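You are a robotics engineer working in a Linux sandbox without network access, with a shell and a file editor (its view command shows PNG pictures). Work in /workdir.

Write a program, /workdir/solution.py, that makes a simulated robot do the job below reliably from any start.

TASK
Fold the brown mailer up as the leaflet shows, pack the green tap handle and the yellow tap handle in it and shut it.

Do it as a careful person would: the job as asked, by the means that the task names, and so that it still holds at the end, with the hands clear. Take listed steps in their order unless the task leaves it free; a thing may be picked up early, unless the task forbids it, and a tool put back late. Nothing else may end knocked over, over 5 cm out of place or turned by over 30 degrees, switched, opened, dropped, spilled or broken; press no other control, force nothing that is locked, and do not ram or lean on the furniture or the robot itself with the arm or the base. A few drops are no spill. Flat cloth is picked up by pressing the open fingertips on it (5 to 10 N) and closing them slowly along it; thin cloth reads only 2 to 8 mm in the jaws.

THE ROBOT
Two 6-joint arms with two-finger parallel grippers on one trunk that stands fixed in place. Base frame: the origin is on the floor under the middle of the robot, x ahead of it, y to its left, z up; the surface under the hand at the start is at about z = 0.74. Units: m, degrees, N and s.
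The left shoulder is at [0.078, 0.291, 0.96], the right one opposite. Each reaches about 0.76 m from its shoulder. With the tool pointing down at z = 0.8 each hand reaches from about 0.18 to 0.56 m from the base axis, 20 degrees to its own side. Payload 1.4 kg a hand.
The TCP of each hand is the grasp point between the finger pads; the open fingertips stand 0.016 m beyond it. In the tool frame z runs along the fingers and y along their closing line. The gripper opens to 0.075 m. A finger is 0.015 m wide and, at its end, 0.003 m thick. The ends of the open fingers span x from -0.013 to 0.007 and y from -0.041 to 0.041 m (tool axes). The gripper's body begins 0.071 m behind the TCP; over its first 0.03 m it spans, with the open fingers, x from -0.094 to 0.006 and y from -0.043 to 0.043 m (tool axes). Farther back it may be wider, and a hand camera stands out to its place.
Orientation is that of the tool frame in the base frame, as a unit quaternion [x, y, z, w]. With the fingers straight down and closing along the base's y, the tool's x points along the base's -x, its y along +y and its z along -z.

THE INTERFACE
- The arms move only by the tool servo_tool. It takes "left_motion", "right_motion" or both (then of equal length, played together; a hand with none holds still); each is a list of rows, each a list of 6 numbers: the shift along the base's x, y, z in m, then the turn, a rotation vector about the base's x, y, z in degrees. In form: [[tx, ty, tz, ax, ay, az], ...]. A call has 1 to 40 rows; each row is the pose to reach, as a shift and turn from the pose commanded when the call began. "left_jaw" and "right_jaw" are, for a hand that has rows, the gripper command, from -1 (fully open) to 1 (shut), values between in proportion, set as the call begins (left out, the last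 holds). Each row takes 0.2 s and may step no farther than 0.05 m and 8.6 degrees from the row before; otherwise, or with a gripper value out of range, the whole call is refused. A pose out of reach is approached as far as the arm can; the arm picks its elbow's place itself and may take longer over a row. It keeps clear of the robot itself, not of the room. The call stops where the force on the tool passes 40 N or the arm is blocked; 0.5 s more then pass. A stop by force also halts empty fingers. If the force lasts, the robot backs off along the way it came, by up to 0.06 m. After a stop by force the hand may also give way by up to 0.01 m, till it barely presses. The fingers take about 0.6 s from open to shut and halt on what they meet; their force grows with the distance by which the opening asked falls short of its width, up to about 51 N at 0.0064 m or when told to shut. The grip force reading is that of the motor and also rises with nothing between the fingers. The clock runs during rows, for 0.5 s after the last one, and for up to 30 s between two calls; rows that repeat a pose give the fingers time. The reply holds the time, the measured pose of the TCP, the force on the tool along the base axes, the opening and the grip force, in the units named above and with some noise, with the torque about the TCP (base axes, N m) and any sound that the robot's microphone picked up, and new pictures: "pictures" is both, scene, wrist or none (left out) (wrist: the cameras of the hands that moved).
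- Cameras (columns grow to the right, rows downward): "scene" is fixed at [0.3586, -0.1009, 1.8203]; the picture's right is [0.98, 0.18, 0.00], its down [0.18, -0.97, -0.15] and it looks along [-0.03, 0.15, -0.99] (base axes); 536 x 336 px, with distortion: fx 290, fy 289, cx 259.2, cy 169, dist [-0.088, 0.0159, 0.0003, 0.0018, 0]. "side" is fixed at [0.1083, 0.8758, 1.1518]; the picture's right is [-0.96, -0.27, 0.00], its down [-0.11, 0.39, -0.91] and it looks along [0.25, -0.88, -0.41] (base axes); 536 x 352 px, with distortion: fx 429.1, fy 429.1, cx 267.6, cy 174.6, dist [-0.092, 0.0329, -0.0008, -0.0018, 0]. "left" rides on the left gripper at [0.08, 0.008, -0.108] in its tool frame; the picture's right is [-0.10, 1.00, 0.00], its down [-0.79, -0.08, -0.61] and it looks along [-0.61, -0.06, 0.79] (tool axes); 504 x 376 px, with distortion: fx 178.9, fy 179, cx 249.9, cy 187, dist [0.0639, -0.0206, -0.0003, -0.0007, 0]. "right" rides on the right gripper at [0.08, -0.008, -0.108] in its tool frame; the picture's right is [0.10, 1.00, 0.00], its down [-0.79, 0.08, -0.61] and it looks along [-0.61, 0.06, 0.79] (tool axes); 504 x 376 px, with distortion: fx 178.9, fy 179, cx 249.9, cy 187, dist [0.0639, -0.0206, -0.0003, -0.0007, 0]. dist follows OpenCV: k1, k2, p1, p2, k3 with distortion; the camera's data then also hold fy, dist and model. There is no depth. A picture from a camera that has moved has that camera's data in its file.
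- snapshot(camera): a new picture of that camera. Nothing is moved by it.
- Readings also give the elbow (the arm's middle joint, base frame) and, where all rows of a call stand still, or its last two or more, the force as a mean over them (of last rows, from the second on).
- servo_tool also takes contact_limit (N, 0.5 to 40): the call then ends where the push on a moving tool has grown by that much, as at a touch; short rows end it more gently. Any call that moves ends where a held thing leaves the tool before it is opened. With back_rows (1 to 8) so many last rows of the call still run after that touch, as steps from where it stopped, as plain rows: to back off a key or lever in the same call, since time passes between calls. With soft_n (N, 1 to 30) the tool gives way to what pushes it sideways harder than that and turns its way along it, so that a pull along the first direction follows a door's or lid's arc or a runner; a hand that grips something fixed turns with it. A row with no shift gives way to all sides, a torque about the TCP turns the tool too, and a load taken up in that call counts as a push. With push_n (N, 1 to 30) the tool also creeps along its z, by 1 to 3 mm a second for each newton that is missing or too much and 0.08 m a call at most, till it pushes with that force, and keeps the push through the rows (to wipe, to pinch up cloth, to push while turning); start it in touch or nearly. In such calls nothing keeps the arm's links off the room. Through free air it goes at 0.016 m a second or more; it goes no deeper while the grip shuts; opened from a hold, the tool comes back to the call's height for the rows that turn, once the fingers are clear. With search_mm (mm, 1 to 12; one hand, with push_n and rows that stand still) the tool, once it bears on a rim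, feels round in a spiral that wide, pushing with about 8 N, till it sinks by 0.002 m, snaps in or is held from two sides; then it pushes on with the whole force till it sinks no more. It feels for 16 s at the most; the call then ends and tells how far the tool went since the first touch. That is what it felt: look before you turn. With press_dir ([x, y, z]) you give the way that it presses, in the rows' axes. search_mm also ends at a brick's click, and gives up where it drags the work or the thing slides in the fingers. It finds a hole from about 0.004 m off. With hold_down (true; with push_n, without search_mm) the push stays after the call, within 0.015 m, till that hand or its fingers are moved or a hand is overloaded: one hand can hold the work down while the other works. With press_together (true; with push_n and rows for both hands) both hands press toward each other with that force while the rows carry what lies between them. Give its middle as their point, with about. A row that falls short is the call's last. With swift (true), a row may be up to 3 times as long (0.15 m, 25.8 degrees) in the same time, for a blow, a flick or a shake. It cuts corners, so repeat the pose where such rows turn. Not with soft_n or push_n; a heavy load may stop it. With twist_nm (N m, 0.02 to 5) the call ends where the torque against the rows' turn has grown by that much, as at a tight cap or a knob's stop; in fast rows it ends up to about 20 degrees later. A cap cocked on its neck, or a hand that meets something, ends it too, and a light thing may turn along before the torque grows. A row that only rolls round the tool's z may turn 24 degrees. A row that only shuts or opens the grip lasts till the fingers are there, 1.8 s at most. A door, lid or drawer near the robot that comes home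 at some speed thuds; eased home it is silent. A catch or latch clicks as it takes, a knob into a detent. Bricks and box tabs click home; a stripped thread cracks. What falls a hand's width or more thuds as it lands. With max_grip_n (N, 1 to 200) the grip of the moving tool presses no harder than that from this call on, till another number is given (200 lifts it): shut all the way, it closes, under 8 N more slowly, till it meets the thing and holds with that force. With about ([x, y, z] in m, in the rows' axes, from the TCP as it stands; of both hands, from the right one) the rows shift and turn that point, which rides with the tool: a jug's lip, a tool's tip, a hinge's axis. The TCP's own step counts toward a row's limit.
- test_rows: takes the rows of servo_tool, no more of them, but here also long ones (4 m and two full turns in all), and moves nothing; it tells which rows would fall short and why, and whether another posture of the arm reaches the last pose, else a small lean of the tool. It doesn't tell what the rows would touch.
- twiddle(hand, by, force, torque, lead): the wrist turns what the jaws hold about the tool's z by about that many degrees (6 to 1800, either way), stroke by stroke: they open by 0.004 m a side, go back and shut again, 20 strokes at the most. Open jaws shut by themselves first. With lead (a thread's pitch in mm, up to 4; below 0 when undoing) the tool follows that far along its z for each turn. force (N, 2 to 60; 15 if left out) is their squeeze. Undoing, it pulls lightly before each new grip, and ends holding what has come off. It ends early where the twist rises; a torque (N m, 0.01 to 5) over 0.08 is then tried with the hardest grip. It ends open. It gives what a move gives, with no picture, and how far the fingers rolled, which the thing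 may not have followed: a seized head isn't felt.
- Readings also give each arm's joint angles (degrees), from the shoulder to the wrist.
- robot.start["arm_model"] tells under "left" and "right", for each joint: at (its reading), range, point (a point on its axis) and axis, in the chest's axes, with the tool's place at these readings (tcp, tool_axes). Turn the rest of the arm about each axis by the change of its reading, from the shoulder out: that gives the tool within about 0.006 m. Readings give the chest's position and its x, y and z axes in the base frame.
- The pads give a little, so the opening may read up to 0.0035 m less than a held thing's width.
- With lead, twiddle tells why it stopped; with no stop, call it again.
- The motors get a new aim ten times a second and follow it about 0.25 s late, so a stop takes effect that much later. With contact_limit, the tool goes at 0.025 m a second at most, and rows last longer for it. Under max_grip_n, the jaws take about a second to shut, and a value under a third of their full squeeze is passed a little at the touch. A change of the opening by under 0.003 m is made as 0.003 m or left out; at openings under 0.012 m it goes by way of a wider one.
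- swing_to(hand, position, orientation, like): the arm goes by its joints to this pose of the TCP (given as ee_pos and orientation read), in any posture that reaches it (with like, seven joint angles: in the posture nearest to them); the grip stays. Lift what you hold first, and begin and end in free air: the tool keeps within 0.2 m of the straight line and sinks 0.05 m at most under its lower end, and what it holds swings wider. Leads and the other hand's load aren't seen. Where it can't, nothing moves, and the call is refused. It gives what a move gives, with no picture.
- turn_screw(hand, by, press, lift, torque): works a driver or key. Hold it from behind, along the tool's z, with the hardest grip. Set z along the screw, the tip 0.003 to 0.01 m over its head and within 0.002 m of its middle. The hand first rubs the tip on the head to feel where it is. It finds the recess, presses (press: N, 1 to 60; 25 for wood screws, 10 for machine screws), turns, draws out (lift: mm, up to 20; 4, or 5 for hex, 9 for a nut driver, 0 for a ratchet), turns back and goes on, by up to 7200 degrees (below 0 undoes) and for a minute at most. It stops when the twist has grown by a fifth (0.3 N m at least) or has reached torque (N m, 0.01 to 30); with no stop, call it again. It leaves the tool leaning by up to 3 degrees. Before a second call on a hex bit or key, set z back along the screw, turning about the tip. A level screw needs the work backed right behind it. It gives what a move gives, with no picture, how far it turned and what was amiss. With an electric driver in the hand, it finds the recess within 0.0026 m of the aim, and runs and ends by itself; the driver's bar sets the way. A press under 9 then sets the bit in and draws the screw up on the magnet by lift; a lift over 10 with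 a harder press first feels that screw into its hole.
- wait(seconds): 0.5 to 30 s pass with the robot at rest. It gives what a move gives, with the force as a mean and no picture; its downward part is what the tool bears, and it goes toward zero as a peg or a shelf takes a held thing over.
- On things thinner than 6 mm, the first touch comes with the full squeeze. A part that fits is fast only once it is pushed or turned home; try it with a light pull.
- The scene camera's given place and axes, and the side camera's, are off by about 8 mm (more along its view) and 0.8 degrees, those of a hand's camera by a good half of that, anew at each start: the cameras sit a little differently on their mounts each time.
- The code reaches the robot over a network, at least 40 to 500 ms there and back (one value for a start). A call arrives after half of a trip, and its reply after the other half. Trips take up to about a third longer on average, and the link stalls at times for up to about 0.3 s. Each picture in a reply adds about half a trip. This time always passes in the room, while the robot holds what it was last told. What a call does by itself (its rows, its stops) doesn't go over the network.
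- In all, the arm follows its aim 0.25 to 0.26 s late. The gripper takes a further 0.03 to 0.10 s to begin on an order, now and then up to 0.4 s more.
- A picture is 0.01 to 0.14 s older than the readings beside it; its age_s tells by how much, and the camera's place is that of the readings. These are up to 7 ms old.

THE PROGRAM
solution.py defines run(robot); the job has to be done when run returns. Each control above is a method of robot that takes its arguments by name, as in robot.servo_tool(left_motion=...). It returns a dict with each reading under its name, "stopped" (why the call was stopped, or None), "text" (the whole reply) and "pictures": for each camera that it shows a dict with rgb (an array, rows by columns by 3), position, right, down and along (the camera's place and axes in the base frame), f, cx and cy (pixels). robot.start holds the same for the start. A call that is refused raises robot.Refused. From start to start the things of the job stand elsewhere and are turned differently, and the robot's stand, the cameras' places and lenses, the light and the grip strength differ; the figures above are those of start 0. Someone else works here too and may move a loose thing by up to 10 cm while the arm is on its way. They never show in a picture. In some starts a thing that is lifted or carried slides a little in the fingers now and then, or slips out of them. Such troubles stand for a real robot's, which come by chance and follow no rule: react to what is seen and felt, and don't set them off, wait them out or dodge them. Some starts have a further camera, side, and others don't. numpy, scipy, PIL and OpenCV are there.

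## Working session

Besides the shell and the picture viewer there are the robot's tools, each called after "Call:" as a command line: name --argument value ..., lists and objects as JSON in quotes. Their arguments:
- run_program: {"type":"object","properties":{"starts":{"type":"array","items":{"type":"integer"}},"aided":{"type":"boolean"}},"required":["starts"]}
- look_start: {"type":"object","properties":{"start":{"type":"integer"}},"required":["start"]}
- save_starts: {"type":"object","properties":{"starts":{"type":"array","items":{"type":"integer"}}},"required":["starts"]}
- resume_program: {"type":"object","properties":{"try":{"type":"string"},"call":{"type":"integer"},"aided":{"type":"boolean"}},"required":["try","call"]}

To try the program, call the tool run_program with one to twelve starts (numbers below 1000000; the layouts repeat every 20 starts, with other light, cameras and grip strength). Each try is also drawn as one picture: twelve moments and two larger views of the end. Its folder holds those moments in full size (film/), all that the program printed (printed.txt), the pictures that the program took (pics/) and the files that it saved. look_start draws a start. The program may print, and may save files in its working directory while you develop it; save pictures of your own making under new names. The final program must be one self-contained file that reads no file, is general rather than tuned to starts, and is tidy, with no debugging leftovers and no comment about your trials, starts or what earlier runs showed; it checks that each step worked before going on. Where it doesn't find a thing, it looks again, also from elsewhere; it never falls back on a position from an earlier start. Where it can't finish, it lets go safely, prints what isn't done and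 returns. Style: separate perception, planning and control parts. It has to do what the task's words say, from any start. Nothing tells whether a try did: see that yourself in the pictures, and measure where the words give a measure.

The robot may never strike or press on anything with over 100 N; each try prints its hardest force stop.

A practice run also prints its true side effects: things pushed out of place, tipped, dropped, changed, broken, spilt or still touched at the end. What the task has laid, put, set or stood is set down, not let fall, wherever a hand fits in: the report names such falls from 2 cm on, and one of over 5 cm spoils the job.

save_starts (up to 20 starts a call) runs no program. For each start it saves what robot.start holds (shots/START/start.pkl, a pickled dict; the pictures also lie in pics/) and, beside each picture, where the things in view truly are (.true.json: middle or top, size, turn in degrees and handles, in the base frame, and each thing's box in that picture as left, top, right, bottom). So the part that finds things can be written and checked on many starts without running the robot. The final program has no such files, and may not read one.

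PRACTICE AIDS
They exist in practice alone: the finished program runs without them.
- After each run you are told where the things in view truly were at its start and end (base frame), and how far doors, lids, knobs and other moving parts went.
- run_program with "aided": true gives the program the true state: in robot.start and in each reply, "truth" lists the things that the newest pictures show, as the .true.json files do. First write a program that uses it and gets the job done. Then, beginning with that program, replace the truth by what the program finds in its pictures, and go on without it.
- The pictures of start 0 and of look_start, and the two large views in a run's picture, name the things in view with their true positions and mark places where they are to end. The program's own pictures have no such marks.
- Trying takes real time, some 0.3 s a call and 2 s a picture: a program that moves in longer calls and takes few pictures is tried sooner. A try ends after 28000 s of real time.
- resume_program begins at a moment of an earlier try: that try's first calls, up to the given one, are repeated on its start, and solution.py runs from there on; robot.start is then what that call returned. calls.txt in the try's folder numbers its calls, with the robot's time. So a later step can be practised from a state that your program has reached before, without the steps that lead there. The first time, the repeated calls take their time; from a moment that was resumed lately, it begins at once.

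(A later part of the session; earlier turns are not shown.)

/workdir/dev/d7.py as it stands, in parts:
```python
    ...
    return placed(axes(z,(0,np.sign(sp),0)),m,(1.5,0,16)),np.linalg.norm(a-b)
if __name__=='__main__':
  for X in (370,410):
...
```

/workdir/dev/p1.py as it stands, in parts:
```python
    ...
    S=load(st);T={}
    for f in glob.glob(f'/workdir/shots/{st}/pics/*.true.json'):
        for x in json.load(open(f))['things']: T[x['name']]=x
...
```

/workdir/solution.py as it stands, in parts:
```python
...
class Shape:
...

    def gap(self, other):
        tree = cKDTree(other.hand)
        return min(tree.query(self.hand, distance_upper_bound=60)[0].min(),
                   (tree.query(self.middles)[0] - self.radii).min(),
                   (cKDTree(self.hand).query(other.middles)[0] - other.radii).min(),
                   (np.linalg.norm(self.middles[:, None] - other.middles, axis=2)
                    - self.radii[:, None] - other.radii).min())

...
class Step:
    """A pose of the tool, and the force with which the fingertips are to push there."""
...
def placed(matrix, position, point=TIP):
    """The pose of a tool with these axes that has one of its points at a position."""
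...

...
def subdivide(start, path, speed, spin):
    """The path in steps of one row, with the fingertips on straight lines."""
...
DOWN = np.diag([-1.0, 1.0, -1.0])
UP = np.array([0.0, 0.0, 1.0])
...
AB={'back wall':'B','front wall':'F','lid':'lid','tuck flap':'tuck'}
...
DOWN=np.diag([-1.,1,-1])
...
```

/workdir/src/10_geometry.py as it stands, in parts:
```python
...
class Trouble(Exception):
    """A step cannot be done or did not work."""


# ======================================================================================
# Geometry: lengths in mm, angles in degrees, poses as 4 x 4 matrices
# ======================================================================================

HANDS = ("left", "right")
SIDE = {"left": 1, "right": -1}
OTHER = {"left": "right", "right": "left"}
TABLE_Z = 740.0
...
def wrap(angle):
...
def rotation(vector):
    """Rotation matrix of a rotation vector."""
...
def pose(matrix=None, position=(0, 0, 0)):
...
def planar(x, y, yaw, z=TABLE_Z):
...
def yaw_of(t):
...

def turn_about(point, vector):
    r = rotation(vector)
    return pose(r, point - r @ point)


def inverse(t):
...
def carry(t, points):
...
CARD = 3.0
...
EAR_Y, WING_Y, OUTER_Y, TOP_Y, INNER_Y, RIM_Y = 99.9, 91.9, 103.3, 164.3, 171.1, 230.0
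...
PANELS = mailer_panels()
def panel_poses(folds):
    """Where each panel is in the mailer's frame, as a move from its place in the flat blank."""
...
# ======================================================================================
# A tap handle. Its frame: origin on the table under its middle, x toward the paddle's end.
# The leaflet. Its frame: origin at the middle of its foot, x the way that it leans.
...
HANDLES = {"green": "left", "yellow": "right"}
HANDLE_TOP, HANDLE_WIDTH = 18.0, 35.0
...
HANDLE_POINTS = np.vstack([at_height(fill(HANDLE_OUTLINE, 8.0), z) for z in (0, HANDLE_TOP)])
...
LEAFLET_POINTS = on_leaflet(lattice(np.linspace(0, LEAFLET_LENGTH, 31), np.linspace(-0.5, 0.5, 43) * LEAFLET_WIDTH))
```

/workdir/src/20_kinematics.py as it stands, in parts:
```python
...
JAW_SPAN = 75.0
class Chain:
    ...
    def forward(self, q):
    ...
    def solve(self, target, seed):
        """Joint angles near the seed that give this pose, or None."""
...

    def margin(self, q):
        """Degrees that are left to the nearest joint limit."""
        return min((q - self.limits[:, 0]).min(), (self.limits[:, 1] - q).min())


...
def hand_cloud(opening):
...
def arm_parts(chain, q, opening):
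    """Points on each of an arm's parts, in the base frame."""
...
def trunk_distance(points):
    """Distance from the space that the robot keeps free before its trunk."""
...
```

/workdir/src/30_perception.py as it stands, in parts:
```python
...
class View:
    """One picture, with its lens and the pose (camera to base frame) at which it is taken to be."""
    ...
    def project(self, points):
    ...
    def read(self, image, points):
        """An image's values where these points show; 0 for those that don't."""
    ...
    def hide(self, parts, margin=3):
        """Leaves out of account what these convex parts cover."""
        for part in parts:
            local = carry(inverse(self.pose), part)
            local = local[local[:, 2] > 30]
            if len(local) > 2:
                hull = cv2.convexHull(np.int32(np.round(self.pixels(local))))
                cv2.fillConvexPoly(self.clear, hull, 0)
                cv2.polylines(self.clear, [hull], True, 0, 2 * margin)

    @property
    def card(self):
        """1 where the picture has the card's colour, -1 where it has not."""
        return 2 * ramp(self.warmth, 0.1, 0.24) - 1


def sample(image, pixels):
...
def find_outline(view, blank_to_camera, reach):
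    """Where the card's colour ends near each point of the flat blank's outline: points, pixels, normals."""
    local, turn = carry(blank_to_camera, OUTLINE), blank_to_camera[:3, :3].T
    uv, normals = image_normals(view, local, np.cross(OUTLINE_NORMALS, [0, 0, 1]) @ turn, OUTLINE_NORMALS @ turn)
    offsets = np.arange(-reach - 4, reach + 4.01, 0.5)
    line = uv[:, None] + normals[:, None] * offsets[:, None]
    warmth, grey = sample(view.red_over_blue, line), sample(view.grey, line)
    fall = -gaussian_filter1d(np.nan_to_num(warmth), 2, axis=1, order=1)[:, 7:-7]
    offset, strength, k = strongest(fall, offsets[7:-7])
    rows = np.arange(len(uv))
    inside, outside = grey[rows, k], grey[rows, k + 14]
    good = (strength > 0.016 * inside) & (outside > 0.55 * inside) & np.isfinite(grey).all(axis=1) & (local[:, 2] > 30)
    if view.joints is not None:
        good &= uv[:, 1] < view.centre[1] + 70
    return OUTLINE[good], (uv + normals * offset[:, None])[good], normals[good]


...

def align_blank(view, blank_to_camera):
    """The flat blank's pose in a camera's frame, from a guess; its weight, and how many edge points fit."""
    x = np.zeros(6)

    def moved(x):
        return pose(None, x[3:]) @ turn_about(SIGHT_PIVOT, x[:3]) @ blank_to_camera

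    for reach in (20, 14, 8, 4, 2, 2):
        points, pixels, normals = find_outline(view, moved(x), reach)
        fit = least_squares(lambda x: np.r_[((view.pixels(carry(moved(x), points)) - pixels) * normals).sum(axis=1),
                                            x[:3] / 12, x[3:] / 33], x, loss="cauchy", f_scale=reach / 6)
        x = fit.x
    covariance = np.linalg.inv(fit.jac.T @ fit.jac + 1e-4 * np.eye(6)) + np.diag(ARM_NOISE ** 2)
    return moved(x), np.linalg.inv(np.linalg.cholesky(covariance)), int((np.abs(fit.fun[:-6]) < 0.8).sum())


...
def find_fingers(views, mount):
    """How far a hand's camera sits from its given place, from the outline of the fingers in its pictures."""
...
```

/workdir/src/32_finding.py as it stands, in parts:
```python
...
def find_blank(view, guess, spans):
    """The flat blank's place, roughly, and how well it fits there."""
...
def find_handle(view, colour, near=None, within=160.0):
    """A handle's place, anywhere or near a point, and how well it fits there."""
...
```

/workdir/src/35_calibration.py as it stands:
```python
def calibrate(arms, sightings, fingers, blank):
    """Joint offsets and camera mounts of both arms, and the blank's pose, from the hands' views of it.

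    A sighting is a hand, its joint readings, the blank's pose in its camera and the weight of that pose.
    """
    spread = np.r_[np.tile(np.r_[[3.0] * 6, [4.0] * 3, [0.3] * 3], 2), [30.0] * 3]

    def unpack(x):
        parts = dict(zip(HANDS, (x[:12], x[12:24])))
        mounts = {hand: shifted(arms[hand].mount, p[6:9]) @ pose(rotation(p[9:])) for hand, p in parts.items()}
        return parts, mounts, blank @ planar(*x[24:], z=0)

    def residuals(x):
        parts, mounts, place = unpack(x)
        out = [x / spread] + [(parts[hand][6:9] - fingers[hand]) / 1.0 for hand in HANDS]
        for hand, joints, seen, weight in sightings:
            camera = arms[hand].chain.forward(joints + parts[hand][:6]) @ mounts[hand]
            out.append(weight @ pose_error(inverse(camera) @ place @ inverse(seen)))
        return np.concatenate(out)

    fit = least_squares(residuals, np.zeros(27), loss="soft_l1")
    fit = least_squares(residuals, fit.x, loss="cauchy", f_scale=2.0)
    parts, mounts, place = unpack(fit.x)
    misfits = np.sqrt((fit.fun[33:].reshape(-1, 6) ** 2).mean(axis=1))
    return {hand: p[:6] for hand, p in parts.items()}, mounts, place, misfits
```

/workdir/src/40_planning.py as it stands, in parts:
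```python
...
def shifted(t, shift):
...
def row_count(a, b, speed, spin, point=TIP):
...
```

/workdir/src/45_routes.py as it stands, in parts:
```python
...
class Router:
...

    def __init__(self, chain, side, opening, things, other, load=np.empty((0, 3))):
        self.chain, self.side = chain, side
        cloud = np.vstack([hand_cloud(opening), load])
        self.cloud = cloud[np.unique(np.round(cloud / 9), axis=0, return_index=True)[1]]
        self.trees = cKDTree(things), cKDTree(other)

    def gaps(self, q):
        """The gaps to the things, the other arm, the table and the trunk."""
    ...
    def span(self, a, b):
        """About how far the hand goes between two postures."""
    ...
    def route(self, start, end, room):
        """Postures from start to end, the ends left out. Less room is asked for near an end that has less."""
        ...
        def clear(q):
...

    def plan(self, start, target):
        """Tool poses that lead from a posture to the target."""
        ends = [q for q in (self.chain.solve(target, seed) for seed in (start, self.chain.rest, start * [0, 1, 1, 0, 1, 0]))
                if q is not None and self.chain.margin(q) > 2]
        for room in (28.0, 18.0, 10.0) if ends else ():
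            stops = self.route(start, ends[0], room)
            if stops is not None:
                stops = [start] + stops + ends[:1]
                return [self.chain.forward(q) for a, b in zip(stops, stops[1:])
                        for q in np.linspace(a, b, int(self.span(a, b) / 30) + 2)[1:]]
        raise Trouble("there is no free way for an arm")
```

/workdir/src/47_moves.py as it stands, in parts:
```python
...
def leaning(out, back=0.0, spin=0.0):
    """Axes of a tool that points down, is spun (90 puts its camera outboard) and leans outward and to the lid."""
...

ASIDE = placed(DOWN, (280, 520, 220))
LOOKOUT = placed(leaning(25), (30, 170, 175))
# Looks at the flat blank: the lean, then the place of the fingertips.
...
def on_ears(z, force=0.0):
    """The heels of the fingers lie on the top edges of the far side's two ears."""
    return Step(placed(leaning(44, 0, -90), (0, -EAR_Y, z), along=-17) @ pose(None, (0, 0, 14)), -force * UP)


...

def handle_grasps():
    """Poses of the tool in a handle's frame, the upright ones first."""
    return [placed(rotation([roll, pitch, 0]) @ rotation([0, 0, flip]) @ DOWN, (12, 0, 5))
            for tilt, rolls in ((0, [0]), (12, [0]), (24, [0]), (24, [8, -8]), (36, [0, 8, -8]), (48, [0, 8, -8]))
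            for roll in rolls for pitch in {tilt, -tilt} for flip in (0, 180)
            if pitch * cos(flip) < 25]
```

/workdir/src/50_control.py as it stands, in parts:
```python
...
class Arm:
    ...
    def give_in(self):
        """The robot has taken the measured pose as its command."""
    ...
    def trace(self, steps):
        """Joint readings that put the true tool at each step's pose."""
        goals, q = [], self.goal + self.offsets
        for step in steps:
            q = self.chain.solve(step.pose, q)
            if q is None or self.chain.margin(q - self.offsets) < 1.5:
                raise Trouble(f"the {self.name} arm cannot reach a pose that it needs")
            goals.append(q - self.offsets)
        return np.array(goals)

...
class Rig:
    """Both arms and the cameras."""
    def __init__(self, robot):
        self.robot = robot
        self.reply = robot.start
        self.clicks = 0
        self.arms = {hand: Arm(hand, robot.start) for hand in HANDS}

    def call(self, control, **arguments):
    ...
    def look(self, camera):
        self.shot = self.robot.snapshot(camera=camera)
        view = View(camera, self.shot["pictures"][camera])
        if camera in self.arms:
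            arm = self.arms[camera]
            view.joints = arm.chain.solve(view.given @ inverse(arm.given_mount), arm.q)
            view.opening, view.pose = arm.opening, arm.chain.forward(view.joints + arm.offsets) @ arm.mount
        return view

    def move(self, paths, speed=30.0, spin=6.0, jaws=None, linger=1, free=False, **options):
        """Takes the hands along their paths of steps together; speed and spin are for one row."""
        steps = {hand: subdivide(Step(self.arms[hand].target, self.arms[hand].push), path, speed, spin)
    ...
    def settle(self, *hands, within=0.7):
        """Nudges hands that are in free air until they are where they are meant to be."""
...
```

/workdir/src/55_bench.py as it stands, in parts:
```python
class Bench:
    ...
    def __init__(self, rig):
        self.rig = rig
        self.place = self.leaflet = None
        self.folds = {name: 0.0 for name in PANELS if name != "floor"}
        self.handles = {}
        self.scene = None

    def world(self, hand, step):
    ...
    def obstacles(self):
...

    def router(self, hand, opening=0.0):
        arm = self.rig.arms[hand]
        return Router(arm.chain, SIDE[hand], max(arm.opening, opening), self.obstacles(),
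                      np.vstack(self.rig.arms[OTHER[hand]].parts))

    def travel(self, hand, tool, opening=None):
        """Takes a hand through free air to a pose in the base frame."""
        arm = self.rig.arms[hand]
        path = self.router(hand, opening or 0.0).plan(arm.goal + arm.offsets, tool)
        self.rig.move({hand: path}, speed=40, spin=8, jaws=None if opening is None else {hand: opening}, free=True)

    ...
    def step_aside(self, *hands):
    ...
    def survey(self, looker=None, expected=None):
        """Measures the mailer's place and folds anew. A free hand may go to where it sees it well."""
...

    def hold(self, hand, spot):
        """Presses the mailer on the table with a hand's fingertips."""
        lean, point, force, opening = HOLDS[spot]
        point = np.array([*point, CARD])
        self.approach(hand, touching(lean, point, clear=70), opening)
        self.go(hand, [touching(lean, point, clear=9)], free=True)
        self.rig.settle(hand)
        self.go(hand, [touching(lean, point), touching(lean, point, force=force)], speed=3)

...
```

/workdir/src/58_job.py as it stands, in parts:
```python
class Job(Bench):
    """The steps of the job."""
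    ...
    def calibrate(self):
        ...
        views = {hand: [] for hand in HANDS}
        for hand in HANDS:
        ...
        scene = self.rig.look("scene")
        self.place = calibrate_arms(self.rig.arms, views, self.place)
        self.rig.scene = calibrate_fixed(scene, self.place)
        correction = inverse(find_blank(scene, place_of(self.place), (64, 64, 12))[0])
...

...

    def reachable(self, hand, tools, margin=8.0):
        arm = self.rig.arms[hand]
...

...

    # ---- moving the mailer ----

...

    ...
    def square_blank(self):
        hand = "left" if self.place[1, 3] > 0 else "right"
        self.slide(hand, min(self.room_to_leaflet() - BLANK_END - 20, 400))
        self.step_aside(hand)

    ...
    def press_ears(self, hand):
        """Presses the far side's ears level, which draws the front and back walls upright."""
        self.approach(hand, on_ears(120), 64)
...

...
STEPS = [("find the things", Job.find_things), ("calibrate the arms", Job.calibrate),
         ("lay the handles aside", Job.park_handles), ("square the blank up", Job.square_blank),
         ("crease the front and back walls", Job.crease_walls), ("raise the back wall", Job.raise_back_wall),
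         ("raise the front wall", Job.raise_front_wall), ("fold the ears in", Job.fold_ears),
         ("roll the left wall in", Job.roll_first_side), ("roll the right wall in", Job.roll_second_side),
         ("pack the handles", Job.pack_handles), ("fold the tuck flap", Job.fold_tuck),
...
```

```bash
cd /workdir; python3 - <<'E'
def sub(p,*pairs):
    s=open(p).read()
    for a,b in pairs:
        assert a in s,(p,a)
        s=s.replace(a,b)
    open(p,'w').write(s)
sub('src/47_moves.py',('''the top edges of the far side's two ears.''','''the top edges of the two ears on the hand's own side.'''),('(0, -EAR_Y, z), along=-17)','(0, EAR_Y, z), along=-17)'),
('''ASIDE = placed(DOWN, (280, 520, 220))
''','''def aside(hand):
    """A pose in the base frame in which a hand is out of the way."""
    return placed(leaning(0, 0, 20 * SIDE[hand]), (280, 520 * SIDE[hand], TABLE_Z + 220))


'''))
sub('src/58_job.py',("Presses the far side's ears level,","Presses the ears on the hand's side level,"),
('''        self.place = calibrate_arms(self.rig.arms, views, self.place)
''','''        offsets, mounts, self.place = calibrate_arms(self.rig.arms, views, self.place)
        for hand, arm in self.rig.arms.items():
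            arm.offsets, arm.mount = offsets[hand], mounts[hand]
'''))
sub('src/10_geometry.py',('''    """A step cannot be done or did not work."""
''','''    """A step cannot be done or did not work."""


class Unreachable(Trouble):
    """An arm cannot get to a pose."""
'''),('''def turn_about(''','''def place_of(t):
    return np.array([t[0, 3], t[1, 3], yaw_of(t)])


def turn_about('''))
sub('src/20_kinematics.py',('''    def margin(self, q):''','''    def posture(self, target, seed):
        """Joint angles within the limits that give this pose, or None."""
        for start in (seed, self.rest, seed * [0, 1, 1, 0, 1, 0]):
            q = self.solve(target, start)
            if q is not None and self.margin(wrap(q)) > 2:
                return wrap(q)
        return None

    def margin(self, q):'''))
s=open('src/45_routes.py').read();a=s.index('        ends = [q for q in (self.chain.solve(target')
s=s[:a]+'''        end = self.chain.posture(target, start)
        for room in () if end is None else (28.0, 18.0, 10.0):
            stops = self.route(start, end, room)
            if stops is not None:
                stops = [start] + stops + [end]
                return [self.chain.forward(q) for a, b in zip(stops, stops[1:])
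                        for q in np.linspace(a, b, int(self.span(a, b) / 30) + 2)[1:]]
        raise Unreachable("an arm has no free way to where it has to go")


'''
open('src/45_routes.py','w').write(s)
sub('src/50_control.py',('raise Trouble(f"the {self.name} arm cannot','raise Unreachable(f"the {self.name} arm cannot'),
('''    @property
    def miss(self):''','''    @property
    def parts(self):
        return arm_parts(self.chain, self.q + self.offsets, self.opening)

    @property
    def miss(self):'''),
('''        self.clicks = 0
''','''        self.clicks = 0
        self.scene = View("scene", robot.start["pictures"]["scene"]).given
'''),
('''        self.shot = self.robot.snapshot(camera=camera)
        view = View(camera, self.shot["pictures"][camera])
''','''        """A new picture, with what the arms cover left out of account."""
        view = View(camera, self.robot.snapshot(camera=camera)["pictures"][camera])
'''),
('''@ arm.mount
        return view''','''@ arm.mount
        else:
            view.pose = self.scene
        view.hide([part for arm in self.arms.values() for part in arm.parts])
        return view'''))
sub('src/30_perception.py',('''    if view.joints is not None:
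        good &= uv[:, 1] < view.centre[1] + 70
''','''    good &= sample(view.clear.astype(np.float32), uv + normals * offset[:, None]) > 0.9
    if view.joints is not None:
        good &= uv[:, 1] < view.centre[1] + 70
'''),('def align_blank(view, blank_to_camera):','def align_blank(view, blank_to_camera, reaches=(14, 8, 4, 2, 2)):'),('for reach in (20, 14, 8, 4, 2, 2):','for reach in reaches:'))
s=open('src/35_calibration.py').read().replace('def calibrate(arms','def fit_arms(arms')
s=s.rstrip('\n')+'''


def calibrate_arms(arms, views, blank):
    """Joint offsets and camera mounts of both arms, and the blank's pose, from each hand's views of it."""
    fingers = {hand: find_fingers(views[hand], arms[hand].mount) for hand in HANDS}
    looks = [(hand, view) for hand in HANDS for view in views[hand]]
    guesses = [inverse(view.pose) @ find_blank(view, place_of(blank), (80, 80, 12))[0] for _, view in looks]
    for reaches in ((14, 8, 4, 2, 2), (6, 3, 2, 2)):
        aligned = [align_blank(view, guess, reaches) for (_, view), guess in zip(looks, guesses)]
        sightings = [(hand, view.joints, seen, weight)
                     for (hand, view), (seen, weight, count) in zip(looks, aligned) if count > 60]
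        offsets, mounts, blank, misfits = fit_arms(arms, sightings, fingers, blank)
        guesses = [inverse(arms[hand].chain.forward(view.joints + offsets[hand]) @ mounts[hand]) @ blank
                   for hand, view in looks]
    for hand in HANDS:
        if sum(misfit < 2 for sighting, misfit in zip(sightings, misfits) if sighting[0] == hand) < 5:
            raise Trouble(f"the {hand} hand's camera does not make the blank out")
    return offsets, mounts, blank


def calibrate_fixed(view, blank):
    """A fixed camera's pose, from its view of the flat blank at a known place."""
    def camera(x):
        return pose(rotation(x[:3]) @ view.given[:3, :3], view.given[:3, 3] + x[3:])

    def residuals(x):
        off = ((view.pixels(carry(inverse(camera(x)) @ blank, points)) - pixels) * normals).sum(axis=1)
        return np.r_[0.3 * off, 0.3 * x[:3] / 0.8, 0.3 * x[3:] / 10]

    x, seen = np.zeros(6), inverse(view.pose) @ find_blank(view, place_of(blank), (64, 64, 12))[0]
    for reach in (3, 2, 2):
        points, pixels, normals = find_outline(view, seen, reach)
        x = least_squares(residuals, least_squares(residuals, x).x, loss="soft_l1", f_scale=0.2).x
        seen = inverse(camera(x)) @ blank
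    return camera(x)


'''
open('src/35_calibration.py','w').write(s)
sub('src/55_bench.py',('''        self.scene = None
''',''),('''    def hold(self, hand, spot):''','''    def locate(self, colour):
        """Finds a handle, first near where it was and then anywhere, from elsewhere if need be."""
        hand = HANDLES[colour]
        near = self.handles[colour][:3, 3] if colour in self.handles else None
        for viewpoint in [None, aside(hand)] + searching(hand):
            if viewpoint is not None:
                self.travel(hand, viewpoint, JAW_SPAN)
            for camera in (hand, "scene"):
                place, fit = find_handle(self.look(camera), colour, near if viewpoint is None else None)
                if fit > 0.33:
                    self.handles[colour] = place
                    return
        raise Trouble(f"the {colour} handle is nowhere to be seen")

    def hold(self, hand, spot):'''))
sub('src/47_moves.py',('''LOOKOUT = placed''','''def searching(hand):
    """Poses in the base frame from which a hand's camera sees its side of the table."""
    return [placed(leaning(0, -25), (x, y * SIDE[hand], TABLE_Z + 230)) for x, y in ((400, 420), (400, 180), (290, 300))]


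LOOKOUT = placed'''))
E
cat > dev/lib.py <<'E'
import pickle, os, time, traceback
np.set_printoptions(precision=2,suppress=True,linewidth=200)
def truth(r):
    return {t['name'].replace('brown mailer ',''):t for t in r.get('truth',[])}
TN={'back':'back wall','front':'front wall','lid':'lid','tuck':'tuck flap'};AB={'back':'B','front':'F','lid':'lid','tuck':'tuck'}
for s_,S_ in(('left','L'),('right','R')):
    for a_,b_,c_ in(('back ear','back ear','be'),('front ear','front ear','fe'),('outer','outer wall','o'),('top','wall top','t'),('inner','inner wall','i'),('wing','lid wing','w')):
        TN[f'{s_} {a_}']=f'{s_} {b_}';AB[f'{s_} {a_}']=S_+c_
def true_folds(T): return {k:T[n]['now'] for k,n in TN.items() if n in T}
def true_place(T):
    m=T['brown mailer']; return planar(m['centre'][0]*1000,m['centre'][1]*1000,m['yaw']+90)
def plain(x):
    if isinstance(x,dict): return {k:plain(v) for k,v in x.items()}
    if isinstance(x,(list,tuple)): return type(x)(plain(v) for v in x)
    if type(x).__name__ in('Job','Aided','Rig','Arm','Chain','Belief'): return {'__class':type(x).__name__,**{k:plain(v) for k,v in x.__dict__.items() if k!='robot'}}
    return x
def unplain(x):
    if isinstance(x,dict):
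        d={k:unplain(v) for k,v in x.items()}
        if '__class' in d:
            c=globals()[d.pop('__class')];o=c.__new__(c);o.__dict__=d;return o
        return d
    if isinstance(x,(list,tuple)): return type(x)(unplain(v) for v in x)
    return x
def overlay(v,M,folds={},scale=1):
    im=cv2.resize(np.uint8(np.clip(v.rgb[...,::-1],0,255)*(0.7+0.3*v.clear[...,None])),None,fx=scale,fy=scale,interpolation=cv2.INTER_CUBIC)
    for k,t in panel_poses(folds).items():
        c=np.array([[*p[:2],CARD/2] for p in PANELS[k][3]]);c=np.vstack([c,c[:1]])
        pts=np.vstack([np.linspace(a,b,max(2,int(np.linalg.norm(a-b)/3))) for a,b in zip(c,c[1:])])
        w=carry(M@t,pts);w=w[carry(inverse(v.pose),w)[:,2]>20]
        for p in (v.project(w)+0.5)*scale-0.5: cv2.circle(im,(int(round(p[0])),int(round(p[1]))),0,(255,255,0))
    return im
E
cat > dev/aid.py <<'E'
class Spy:
    """keeps the newest pictures and truth"""
    def __init__(s,robot): s.r=robot;s.start=robot.start;s.Refused=robot.Refused;s.pics={};s.T={};s.calls=0;s.t=0
    def __getattr__(s,n):
        def f(**k):
            r=getattr(s.r,n)(**k);s.calls+=1;s.t=r.get('time_s',s.t)
            if n=='snapshot':
                c=k['camera'];p=dict(r['pictures'][c]);p['rgb']=cv2.imencode('.png',np.asarray(p['rgb'],np.uint8))[1];s.pics[c]=p;s.T.update(truth(r))
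            elif r.get('stopped'): print('  STOP',r['stopped'][:100])
            return r
        return f
def short(folds,was=None):
    return ' '.join(f"{AB[k]}={a:.0f}" for k,a in folds.items() if abs(a-(was or {}).get(k,0))>(1.6 if was else .6))
def caller():
    fs=[f.name for f in traceback.extract_stack() if hasattr(Job,f.name) and f.name not in('survey','measure','look')]
    return fs[-1] if fs else '?'
class Aided(Job):
    C=np.eye(4);n=0;last={}
    def log(s,kind,**d):
        spy=s.rig.robot;s.n+=1
        pickle.dump(dict(kind=kind,by=caller(),job=plain(s),pics=dict(spy.pics),T=dict(spy.T),**d),open('log%03d.pkl'%s.n,'wb'));spy.pics={};spy.T={}
    def calibrate(s):
        spy=s.rig.robot;look=s.rig.look;V=[]
        def keep(c): v=look(c);V.append((c,spy.pics[c],v.joints,v.opening));return v
        s.rig.look=keep;before=plain(s.place)
        try: Job.calibrate(s)
        finally: del s.rig.look;s.log('cal',views=V,before=before)
        s.rig.look('scene')
        if 'brown mailer' in spy.T:
            t=true_place(spy.T);s.C=s.place@inverse(t);print('cal: place off',place_of(s.place)-place_of(t),'leaflet',place_of(s.leaflet))
    def measure(s,views,changed):
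        spy=s.rig.robot;T=dict(spy.T);s.log('survey',changed=changed);F=true_folds(T);was=s.place
        s.folds.update(F)
        if 'brown mailer' in T: s.place=s.C@true_place(T)
        print(f"{s.n} {caller()} c{spy.calls} {place_of(s.place).round(1).tolist()} d{(place_of(s.place)-place_of(was)).round().astype(int).tolist()}",short(F,s.last));s.last={**s.last,**F}
    def locate(s,c):
        Job.locate(s,c);T=s.rig.robot.T.get(c+' tap handle');s.log('handle',colour=c)
        if T: print(f'{s.n} {c}',place_of(s.handles[c]).round().tolist(),'off',wrap(place_of(s.handles[c])-place_of(s.C@planar(T['centre'][0]*1000,T['centre'][1]*1000,T['yaw']))).round(1).tolist())
    def pinch(s,hand,what,*a):
        try: Job.pinch(s,hand,what,*a)
        finally: print('  pinch',what,round(s.rig.arms[hand].opening,1))
RESUME=None;UNTIL=99
def run(robot):
    spy=Spy(robot);first=0
    if RESUME:
        d=pickle.load(open('/workdir/runs/%s/step%02d.pkl'%RESUME,'rb'));job=unplain(d['job']);job.rig.robot=spy;first=RESUME[1];spy.calls=d['calls']
    else: job=Aided(Rig(spy))
    for k,(what,step) in list(enumerate(STEPS))[first:UNTIL]:
        if k>first:
            job.rig.call('wait',seconds=0.5);pickle.dump(dict(job=plain(job),calls=spy.calls),open('step%02d.pkl'%k,'wb'))
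        print(f'== {k} {what} call {spy.calls} t {spy.t:.0f}')
        try: getattr(job,step.__name__)()
        except Trouble as e:
            print('TROUBLE',e,[f'{f.name}:{f.lineno}' for f in traceback.extract_tb(e.__traceback__)][1:])
            for c in robot.start['pictures']: job.rig.robot.snapshot(camera=c)
            print(short(true_folds(spy.T)));return
    print('END t',spy.t)
E
cat > dev/dry.py <<'E'
"""usage: dry.py start [leaflet x] : runs the job kinematically and reports tight spots"""
import sys,json
from base import *
import base
G=base.__dict__
def dry(st,leaf=None,first=2,until=99):
    S=load(st);T={}
    for f in glob.glob(f'/workdir/shots/{st}/pics/*.true.json'):
        for x in json.load(open(f))['things']: T[x['name']]=x
    class Fake: start=S
    worst={}
    class Dry(Rig):
        def call(s,*a,**k): s.clicks+=1;return s.reply
        def look(s,c): return None
        def play(s,aims,options): s.aims=aims
        def grip(s,h,o,**k): s.arms[h].opening=o;s.clicks+=1
        def move(s,paths,speed=30.,spin=6.,jaws=None,**k):
            for h,o in (jaws or {}).items(): s.arms[h].opening=o
            Q={h:s.arms[h].trace(subdivide(Step(s.arms[h].target,s.arms[h].push),p,speed,spin)) for h,p in paths.items()}
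            Rig.move(s,paths,speed,spin,jaws,**{**k,'free':False});g=dict(arms=99,trunk=99,low=99,joint=99,leaf=99,handle=99)
            for h in Q:
                a=s.arms[h];other=cKDTree(np.vstack(s.arms[OTHER[h]].parts));lf=cKDTree(carry(job.leaflet,LEAFLET_POINTS))
                hd=cKDTree(np.vstack([np.zeros((1,3))]+[carry(p,HANDLE_POINTS) for p in job.handles.values() if abs(p[1,3])>150]))
                for q,aim in zip(Q[h],s.aims[h]):
                    parts=arm_parts(a.chain,q,a.opening);P=np.vstack(parts[:6]+parts[7:])
                    for n,val in dict(arms=other.query(P,distance_upper_bound=30)[0].min(),leaf=lf.query(P,distance_upper_bound=40)[0].min(),handle=hd.query(P,distance_upper_bound=30)[0].min(),
                        trunk=trunk_distance(P).min(),joint=a.chain.margin(aim),low=np.vstack(parts[2:6]+parts[7:])[:,2].min()-TABLE_Z).items(): g[n]=min(g[n],val)
                a.q=a.goal.copy();a.aim=s.aims[h][-1]
            fr='/'.join(f.name for f in traceback.extract_stack() if hasattr(Job,f.name) and f.name not in('go','follow','travel'))+':'+str([f.lineno for f in traceback.extract_stack() if hasattr(Job,f.name)][0])
            for n,lim in dict(arms=10,trunk=5,low=10,joint=5,leaf=20,handle=15).items():
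                if g[n]<lim and not(n=='handle' and 'pa' in fr): worst.setdefault(fr,{});worst[fr][n]=round(min(g[n],worst[fr].get(n,99)))
    class J(Job):
        def look(s,c): return None
        def measure(s,*a): pass
        def locate(s,c): pass
        def pinch(s,h,w,*a): s.rig.arms[h].opening=35 if 'handle' in w else 2
    job=J(Dry(Fake));job.place=true_place(T);job.leaflet=planar(leaf or LEAF[st],LEAFY[st],0)
    job.handles={c:planar(*np.array(T[c+' tap handle']['centre'][:2])*1000,T[c+' tap handle']['yaw']) for c in HANDLES}
    for h,a in job.rig.arms.items(): a.q=a.chain.posture(aside(h),a.q);a.give_in()
    for k,(what,step) in list(enumerate(STEPS))[first:until]:
        t0=time.time()
        try: step(job)
        except Trouble as e: print(st,k,'TROUBLE',e,[f'{f.name}:{f.lineno}' for f in traceback.extract_tb(e.__traceback__)][1:]);break
        finally:
            for fr,w in worst.items(): print(st,k,fr,w)
            worst.clear()
LEAF=[593,605,595,708,616,607,611,599,621,733,781,619,613,611,713,596,609,607,606,605]
LEAFY=[122,-20,-31,19,-9,-46,-197,76,61,-115,-54,-147,-85,-38,86,20,-165,43,139,-167]
if __name__=='__main__':
    a=sys.argv[1:]
    for st in eval(a[0]+','): dry(st,*map(eval,a[1:]))
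E
cat > dev/base.py <<'E'
import pickle,glob,re,sys
open('/workdir/dev/all.py','w').write(''.join(open(f).read() for f in sorted(glob.glob('/workdir/src/[1-5]*.py')))+open('/workdir/dev/lib.py').read())
exec(compile(open('/workdir/dev/all.py').read(),'/workdir/dev/all.py','exec'))
def load(st): return pickle.load(open(f'/workdir/shots/{st}/start.pkl','rb'))
E
cat > mk.sh <<'E'
#!/bin/bash
# mk.sh "python settings" : the dev build
cd /workdir; cat src/[1-5]*.py dev/lib.py dev/aid.py > solution.py; echo "$1" >> solution.py; python3 -c "import ast;ast.parse(open('solution.py').read())"
E
cd dev; time python3 dry.py 0 2>&1 | tail -40
```

```text
0 4 crease_walls/survey/approach:1613 {'trunk': 3}
0 6 raise_front_wall:1650 {'trunk': 2}
0 6 raise_front_wall:1651 {'trunk': 4}
0 10 TROUBLE the right arm cannot reach a pose that it needs ['pack_handles:1530', 'move:19', 'trace:1180']
real	0m12.979s
user	0m12.950s
sys	0m0.107s
```

```bash
cd /workdir; cat > dev/ed.py <<'E'
def sub(p,*pairs):
    p='/workdir/'+p;s=open(p).read()
    for a,b in pairs:
        assert a in s,(p,a)
        s=s.replace(a,b)
    open(p,'w').write(s)
def cut(p,a,b,new):
    p='/workdir/'+p;s=open(p).read();i=s.index(a);j=s.index(b,i) if b else len(s)
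    open(p,'w').write(s[:i]+new+s[j:])
E
cd dev; python3 - <<'E'
from ed import *
cut('src/58_job.py','    def reachable(','    # ---- moving the mailer','''    def plan_carry(self, colour, goals):
        """A grasp, and the places by which the handle goes from where it lies to the end of one of the goals."""
        hand, place = HANDLES[colour], self.handles[colour]
        router = self.router(hand, JAW_SPAN, carry(self.leaflet, LEAFLET_POINTS))
        for grasp in handle_grasps():
            for way in sorted((way for goal in goals for way in carrying(place, goal)), key=turning):
                tools = [shifted(place @ grasp, HOVER), place @ grasp] + [stop @ grasp for stop in way]
                if router.allows(self.rig.arms[hand].q, tools + [shifted(tools[-1], HOVER)]):
                    return grasp, way
        raise Trouble(f"the {colour} handle is out of reach")

    def pick(self, colour, goals):
        """Takes hold of a handle, after a last look at it from just above."""
        hand = HANDLES[colour]
        arm = self.rig.arms[hand]
        for _ in range(5):
            self.locate(colour)
            grasp, way = self.plan_carry(colour, goals)
            tool = self.handles[colour] @ grasp
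            if row_count(arm.target, shifted(tool, HOVER), 20, 10) == 1:
                break
            self.travel(hand, shifted(tool, HOVER), JAW_SPAN)
        self.rig.move({hand: [shifted(tool, 28 * UP)]}, jaws={hand: JAW_SPAN}, free=True)
        self.rig.settle(hand)
        self.rig.move({hand: [tool]}, speed=8)
        self.pinch(hand, f"the {colour} handle", HANDLE_WIDTH - 7, HANDLE_WIDTH + 5)
        return grasp, way

    def move_handle(self, colour, goals, release):
        """Carries a handle low over the table, sets it down and lets go by opening the fingers so wide."""
        hand = HANDLES[colour]
        arm = self.rig.arms[hand]
        grasp, way = self.pick(colour, goals)
        tools = [stop @ grasp for stop in way]
        self.rig.move({hand: tools[:1]}, speed=8)
        self.rig.move({hand: tools[1:-1]}, speed=20)
        self.rig.settle(hand)
        self.look(hand)
        self.rig.move({hand: tools[-1:]}, speed=8)
        self.rig.grip(hand, release)
        self.rig.move({hand: [shifted(tools[-1], way[-1][:3, :3] @ HOVER)]}, speed=12)
        self.handles[colour] = planar(*place_of(way[-1]))
        self.locate(colour)

    def park_handles(self):
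        """Lays the handles beside the room that the folding needs."""
        for colour, hand in HANDLES.items():
            self.move_handle(colour, berths(hand), JAW_SPAN)
            self.step_aside(hand)

    def pack_handles(self):
        for colour, hand in HANDLES.items():
            self.survey(hand)
            self.move_handle(colour, packings(hand, self.place), HANDLE_WIDTH + 7)
            self.step_aside(hand)

''')
cut('src/47_moves.py','def handle_grasps',None,'''HOVER = 78 * UP
CARRY_HEIGHT = 14.0


def handle_grasps():
    """Poses of the tool in a handle's frame, the upright ones first. The fingers' heels stay off the handle."""
    return [placed(rotation([roll, 0, 0]) @ rotation([0, 0, flip]) @ rotation([0, pitch, 0]) @ DOWN, (12, 0, 5))
            for pitch in (0, -12, 12, -24, -36, -48) for roll in (0, 8, -8)[:1 if pitch > -20 else 3]
            for flip in (0, 180)]


def berths(hand):
    """Ways to end with a handle beside the room that the folding needs."""
    return [[planar(400, 415 * SIDE[hand], yaw, TABLE_Z + z) for z in (CARRY_HEIGHT, 0)] for yaw in (0, 180)]


def packings(hand, box):
    """Ways to end with a handle in the box: from beside it, up, over the side wall and down along a long wall."""
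    x, tilt = (22, 9) if hand == "left" else (-16, -7)
    ways = []
    for yaw in (90, -90):
        inside = pose(rotation([0, -tilt, 0]), (x, 0, CARD + 2)) @ planar(0, 0, yaw, 0)
        ways.append([box @ place for place in (planar(-10, 225 * SIDE[hand], yaw, CARRY_HEIGHT),
                                               planar(-10, 225 * SIDE[hand], yaw, 82),
                                               shifted(inside, inside[:3, :3] @ HOVER), inside)])
    return ways


def carrying(place, goal):
    """Ways for a handle from its place to a goal: lifted a little and turned one way round or the other."""
    start, change = place_of(place), place_of(goal[0]) - place_of(place)
    for turn in (wrap(change[2]), wrap(change[2]) - 360 * np.sign(wrap(change[2]))):
        yield [planar(*(start + share * np.r_[change[:2], turn]), TABLE_Z + CARRY_HEIGHT)
               for share in np.linspace(0, 1, 12, endpoint=False)] + goal


def turning(way):
    return np.abs(wrap(np.diff([yaw_of(stop) for stop in way]))).sum()


''')
sub('src/45_routes.py',('''    def plan(self, start, target):''','''    def allows(self, seed, tools):
        """Whether the arm can go through these poses of the tool, well within its range and clear of the things."""
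        q = self.chain.posture(tools[0], seed)
        for tool in tools:
            q = None if q is None else self.chain.solve(tool, q)
            if q is None or self.chain.margin(q) < 6 or np.any(self.gaps(q) < [15, 15, 0, 8]):
                return False
        return True

    def plan(self, start, target):'''),(''', other, load=np.empty((0, 3))):''',''', other):'''),('np.vstack([hand_cloud(opening), load])','hand_cloud(opening)'))
sub('src/55_bench.py',('''    def router(self, hand, opening=0.0):''','''    def router(self, hand, opening, things):'''),('opening), self.obstacles(),','opening), things,'),('self.router(hand, opening or 0.0)','self.router(hand, opening or 0.0, self.obstacles())'))
E
time python3 dry.py 0,1,2,3,4,5,6,7,8,9,10,11,12,13,14,15,16,17,18,19 None 2 4 2>&1 | tail -40;  python3 dry.py 0,3,9,10
```

```text
10 2 TROUBLE the green handle is out of reach ['park_handles:1549', 'move_handle:1534', 'pick:1519', 'plan_carry:1511']
0 4 crease_walls/survey/approach:1632 {'trunk': 3}
0 6 raise_front_wall:1669 {'trunk': 2}
0 6 raise_front_wall:1670 {'trunk': 4}
0 13 shut_lid/approach:1827 {'leaf': 19}
0 13 shut_lid:1828 {'leaf': 20}
0 13 shut_lid/withdraw:1844 {'leaf': 20}
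3 4 TROUBLE an arm has no free way to where it has to go ['crease_walls:1623', 'scoop:1607', 'approach:1409', 'travel:1405', 'plan:860']
9 4 TROUBLE an arm has no free way to where it has to go ['crease_walls:1623', 'scoop:1607', 'approach:1409', 'travel:1405', 'plan:860']
10 2 TROUBLE the green handle is out of reach ['park_handles:1549', 'move_handle:1534', 'pick:1519', 'plan_carry:1511']
real	0m27.402s
user	0m27.258s
sys	0m0.285s
```

```bash
cd /workdir; wc -l src/*.py | tail -15; sed -i 's/BLANK_END - 20, 400))/BLANK_END - 20, 366))/' src/58_job.py; (cd dev; python3 dry.py 3,9); ./mk.sh "UNTIL=4"
```

```text
  211 src/10_geometry.py
  133 src/20_kinematics.py
  213 src/30_perception.py
   88 src/32_finding.py
   62 src/35_calibration.py
   64 src/40_planning.py
   91 src/45_routes.py
  293 src/47_moves.py
  207 src/50_control.py
  102 src/55_bench.py
  392 src/58_job.py
 1856 total
3 5 TROUBLE the right arm cannot reach a pose that it needs ['raise_back_wall:1657', 'withdraw:1391', 'go:1382', 'move:19', 'trace:1221']
9 5 TROUBLE the right arm cannot reach a pose that it needs ['raise_back_wall:1657', 'withdraw:1391', 'go:1382', 'move:19', 'trace:1221']
```

Call:
run_program --starts '[2,16]' --aided true

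```text
start 2: the program ran to its end; ended at 286 s after 166 calls; force stops 0; side effects: none; picture: runs/062_start2/film.png
truly, at the start (base frame, m): brown mailer middle [0.292, 0.077, 0.741], turned -116.0 degrees; green tap handle middle [0.539, 0.387, 0.749], turned -50.0 degrees; brown mailer inside top [0.295, 0.075, 0.743], turned -116.0 degrees; yellow tap handle middle [0.473, -0.218, 0.749], turned -41.0 degrees; brown mailer left inner wall middle [0.378, 0.258, 0.741], turned to -0.0 degrees (shut 90.0, open 0.0); brown mailer right inner wall middle [0.205, -0.104, 0.741], turned to -0.0 degrees (shut 90.0, open 0.0); brown mailer left front ear middle [0.272, 0.222, 0.741], turned to -0.0 degrees (shut 90.0, open 0.0); brown mailer left wall top middle [0.364, 0.228, 0.741], turned to -0.0 degrees (shut 90.0, open 0.0); brown mailer right lid wing middle [0.389, -0.096, 0.741], turned to 0.0 degrees (shut 90.0, open 0.0); brown mailer right wall top middle [0.219, -0.074, 0.741], turned to -0.0 degrees (shut 90.0, open 0.0); brown mailer right back ear middle [0.311, -0.068, 0.741], turned to 0.0 degrees (shut 90.0, open 0.0); brown mailer left outer wall middle [0.35, 0.198, 0.741], turned to -0.0 degrees (shut 90.0, open 0.0)
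truly, at the end (base frame, m): brown mailer middle [0.305, -0.001, 0.741], turned -105.0 degrees; green tap handle middle [0.396, 0.41, 0.749], turned -1.0 degrees; brown mailer inside top [0.309, -0.002, 0.743], turned -105.0 degrees; yellow tap handle middle [0.386, -0.416, 0.749], turned -1.0 degrees; brown mailer left wall top middle [0.349, 0.161, 0.742], turned to 0.0 degrees (shut 90.0, open 0.0); brown mailer left inner wall middle [0.357, 0.193, 0.742], turned to -0.0 degrees (shut 90.0, open 0.0); brown mailer left outer wall middle [0.34, 0.128, 0.742], turned to 0.0 degrees (shut 90.0, open 0.0); brown mailer left front ear middle [0.259, 0.138, 0.742], turned to 0.0 degrees (shut 90.0, open 0.0); brown mailer left back ear middle [0.415, 0.096, 0.742], turned to 0.0 degrees (shut 90.0, open 0.0); brown mailer left lid wing middle [0.492, 0.067, 0.742], turned to 0.0 degrees (shut 90.0, open 0.0); brown mailer front wall middle [0.226, 0.02, 0.742], turned to 0.1 degrees (shut 90.0, open 0.0); brown mailer back wall middle [0.385, -0.022, 0.742], turned to 0.0 degrees (shut 90.0, open 0.0); brown mailer lid middle [0.462, -0.043, 0.742], turned to -0.0 degrees (shut 90.0, open 0.0); brown mailer tuck flap middle [0.536, -0.063, 0.741], turned to -0.0 degrees (shut 90.0, open 0.0); brown mailer right front ear middle [0.196, -0.099, 0.742], turned to 0.0 degrees (shut 90.0, open 0.0); brown mailer right outer wall middle [0.27, -0.131, 0.742], turned to 0.0 degrees (shut 90.0, open 0.0)
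truly, parts that move: brown mailer left inner wall turns from 90 (shut) to 0 (open) degrees: -0 at the start, -0 to -0 on the way, -0 at the end; brown mailer right inner wall turns from 90 (shut) to 0 (open) degrees: -0 at the start, -0 to -0 on the way, -0 at the end; brown mailer left front ear turns from 90 (shut) to 0 (open) degrees: -0 at the start, -0 to -0 on the way, 0 at the end; brown mailer left wall top turns from 90 (shut) to 0 (open) degrees: -0 at the start, -0 to -0 on the way, 0 at the end; brown mailer right lid wing turns from 90 (shut) to 0 (open) degrees: 0 at the start, 0 to 0 on the way, 0 at the end; brown mailer right wall top turns from 90 (shut) to 0 (open) degrees: -0 at the start, -0 to -0 on the way, -0 at the end; brown mailer right back ear turns from 90 (shut) to 0 (open) degrees: 0 at the start, 0 to 0 on the way, 0 at the end; brown mailer left outer wall turns from 90 (shut) to 0 (open) degrees: -0 at the start, -0 to -0 on the way, 0 at the end
== 0 find the things call 0 t 0
== 1 calibrate the arms call 3 t 5
cal: place off [5.91 2.34 1.39] leaflet [603.94 -21.9    1.03]
== 2 lay the handles aside call 48 t 81
2 green [536.0, 393.0, -46.0] off [-1.3, -2.5, 2.4]
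3 green [542.0, 393.0, -49.0] off [4.4, -2.2, -0.1]
  pinch the green handle 35.6
4 green [398.0, 414.0, 0.0] off [4.7, -0.8, -0.4]
5 yellow [483.0, -211.0, -39.0] off [-3.3, 0.6, 0.9]
6 yellow [482.0, -216.0, -40.0] off [-3.6, -4.8, -0.4]
  pinch the yellow handle 35.8
7 yellow [398.0, -416.0, 0.0] off [-6.1, -5.0, -0.4]
== 3 square the blank up call 87 t 137
8 slide c98 [306.0, 34.5, -18.6] d[-4, 24, -18] 
9 slide c108 [309.5, 15.6, -16.6] d[-2, 9, -16] 
10 slide c117 [311.6, 9.6, -14.6] d[-1, 4, -14] 
11 slide c126 [311.7, 5.6, -14.6] d[-1, -1, -14] 
12 slide c135 [312.7, 4.7, -13.6] d[-1, -1, -13] 
13 slide c144 [312.7, 3.7, -13.6] d[0, -2, -13] 
14 slide c153 [312.8, 2.7, -13.6] d[-1, -1, -13] 
15 slide c162 [312.8, 1.7, -13.6] d[-1, -3, -13] 
TROUBLE the mailer does not follow the fingertips ['square_blank:1585', 'slide:1581']

start 16: the program ran to its end; ended at 369 s after 169 calls; force stops 0; side effects: none; picture: runs/062_start16/film.png
truly, at the start (base frame, m): brown mailer middle [0.263, -0.123, 0.741], turned -111.0 degrees; green tap handle middle [0.317, 0.249, 0.749], turned 105.0 degrees; brown mailer inside top [0.267, -0.124, 0.743], turned -111.0 degrees; yellow tap handle middle [0.434, -0.56, 0.749], turned 90.0 degrees; brown mailer right lid wing middle [0.373, -0.288, 0.741], turned to 0.0 degrees (shut 90.0, open 0.0); brown mailer right back ear middle [0.294, -0.266, 0.741], turned to 0.0 degrees (shut 90.0, open 0.0); brown mailer right wall top middle [0.202, -0.279, 0.741], turned to -0.0 degrees (shut 90.0, open 0.0); brown mailer right inner wall middle [0.191, -0.31, 0.741], turned to -0.0 degrees (shut 90.0, open 0.0); brown mailer right outer wall middle [0.215, -0.248, 0.741], turned to -0.0 degrees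 (shut 90.0, open 0.0); brown mailer lid middle [0.414, -0.181, 0.741], turned to -0.0 degrees (shut 90.0, open 0.0); brown mailer back wall middle [0.339, -0.152, 0.741], turned to -0.0 degrees (shut 90.0, open 0.0); brown mailer tuck flap middle [0.486, -0.209, 0.741], turned to -0.0 degrees (shut 90.0, open 0.0); brown mailer right front ear middle [0.144, -0.208, 0.741], turned to -0.0 degrees (shut 90.0, open 0.0); brown mailer front wall middle [0.187, -0.093, 0.741], turned to 0.0 degrees (shut 90.0, open 0.0); brown mailer left lid wing middle [0.456, -0.075, 0.741], turned to 0.0 degrees (shut 90.0, open 0.0); brown mailer left back ear middle [0.382, -0.038, 0.741], turned to 0.0 degrees (shut 90.0, open 0.0)
truly, at the end (base frame, m): brown mailer middle [0.326, 0.001, 0.742], turned -113.0 degrees; green tap handle middle [0.404, 0.414, 0.749], turned 1.0 degrees; brown mailer inside top [0.33, 0.0, 0.743], turned -113.0 degrees; yellow tap handle middle [0.409, -0.412, 0.749], turned -180.0 degrees; brown mailer right back ear middle [0.354, -0.143, 0.742], turned to 0.0 degrees (shut 90.0, open 0.0); brown mailer right lid wing middle [0.432, -0.167, 0.742], turned to 0.0 degrees (shut 90.0, open 0.0); brown mailer right outer wall middle [0.275, -0.122, 0.742], turned to 0.0 degrees (shut 90.0, open 0.0); brown mailer right wall top middle [0.262, -0.154, 0.742], turned to 0.0 degrees (shut 90.0, open 0.0); brown mailer right inner wall middle [0.249, -0.184, 0.742], turned to 0.0 degrees (shut 90.0, open 0.0); brown mailer back wall middle [0.402, -0.03, 0.741], turned to 0.0 degrees (shut 90.0, open 0.0); brown mailer lid middle [0.476, -0.061, 0.742], turned to 0.0 degrees (shut 90.0, open 0.0); brown mailer right front ear middle [0.205, -0.081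, 0.742], turned to 0.0 degrees (shut 90.0, open 0.0); brown mailer tuck flap middle [0.547, -0.091, 0.742], turned to 0.0 degrees (shut 90.0, open 0.0); brown mailer front wall middle [0.251, 0.033, 0.742], turned to 0.0 degrees (shut 90.0, open 0.0); brown mailer left back ear middle [0.448, 0.083, 0.742], turned to 0.0 degrees (shut 90.0, open 0.0); brown mailer left lid wing middle [0.52, 0.044, 0.742], turned to 0.0 degrees (shut 90.0, open 0.0)
truly, parts that move: brown mailer right lid wing turns from 90 (shut) to 0 (open) degrees: 0 at the start, 0 to 0 on the way, 0 at the end; brown mailer right back ear turns from 90 (shut) to 0 (open) degrees: 0 at the start, 0 to 0 on the way, 0 at the end; brown mailer right wall top turns from 90 (shut) to 0 (open) degrees: -0 at the start, -0 to -0 on the way, 0 at the end; brown mailer right inner wall turns from 90 (shut) to 0 (open) degrees: -0 at the start, -0 to -0 on the way, 0 at the end; brown mailer right outer wall turns from 90 (shut) to 0 (open) degrees: -0 at the start, -0 to -0 on the way, 0 at the end; brown mailer lid turns from 90 (shut) to 0 (open) degrees: -0 at the start, -0 to -0 on the way, 0 at the end; brown mailer back wall turns from 90 (shut) to 0 (open) degrees: -0 at the start, -0 to 0.1 on the way, 0 at the end; brown mailer tuck flap turns from 90 (shut) to 0 (open) degrees: -0 at the start, -0 to -0 on the way, 0 at the end
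== 0 find the things call 0 t 0
== 1 calibrate the arms call 3 t 6
cal: place off [-5.69 -1.15 -0.38] leaflet [ 603.95 -167.85   -6.62]
== 2 lay the handles aside call 48 t 99
2 green [306.0, 256.0, 104.0] off [-7.7, 8.0, -0.9]
3 green [312.0, 250.0, 104.0] off [-1.7, 2.0, -0.9]
  pinch the green handle 35.5
4 green [398.0, 415.0, 0.0] off [-3.4, 2.9, -0.6]
5 yellow [418.0, -565.0, 88.0] off [-6.9, -2.9, -2.1]
6 yellow [424.0, -564.0, 89.0] off [-0.9, -1.5, -0.9]
  pinch the yellow handle 35.5
7 yellow [400.0, -414.0, -180.0] off [-1.9, 0.1, 0.4]
== 3 square the blank up call 89 t 183
8 slide c102 [307.0, -27.5, -23.4] d[-12, -19, -23] 
9 slide c111 [318.1, -9.6, -23.4] d[2, 6, -22] 
10 slide c120 [319.1, -6.6, -23.4] d[2, 5, -22] 
11 slide c129 [320.1, -4.6, -23.4] d[3, 2, -23] 
12 slide c138 [321.1, -2.6, -23.4] d[4, 7, -22] 
13 slide c147 [321.1, -1.6, -23.4] d[0, 1, -22] 
14 slide c156 [322.1, 0.4, -23.4] d[4, 6, -22] 
15 slide c165 [321.1, -0.6, -23.4] d[1, -8, -23] 
TROUBLE the mailer does not follow the fingertips ['square_blank:1585', 'slide:1581']
```

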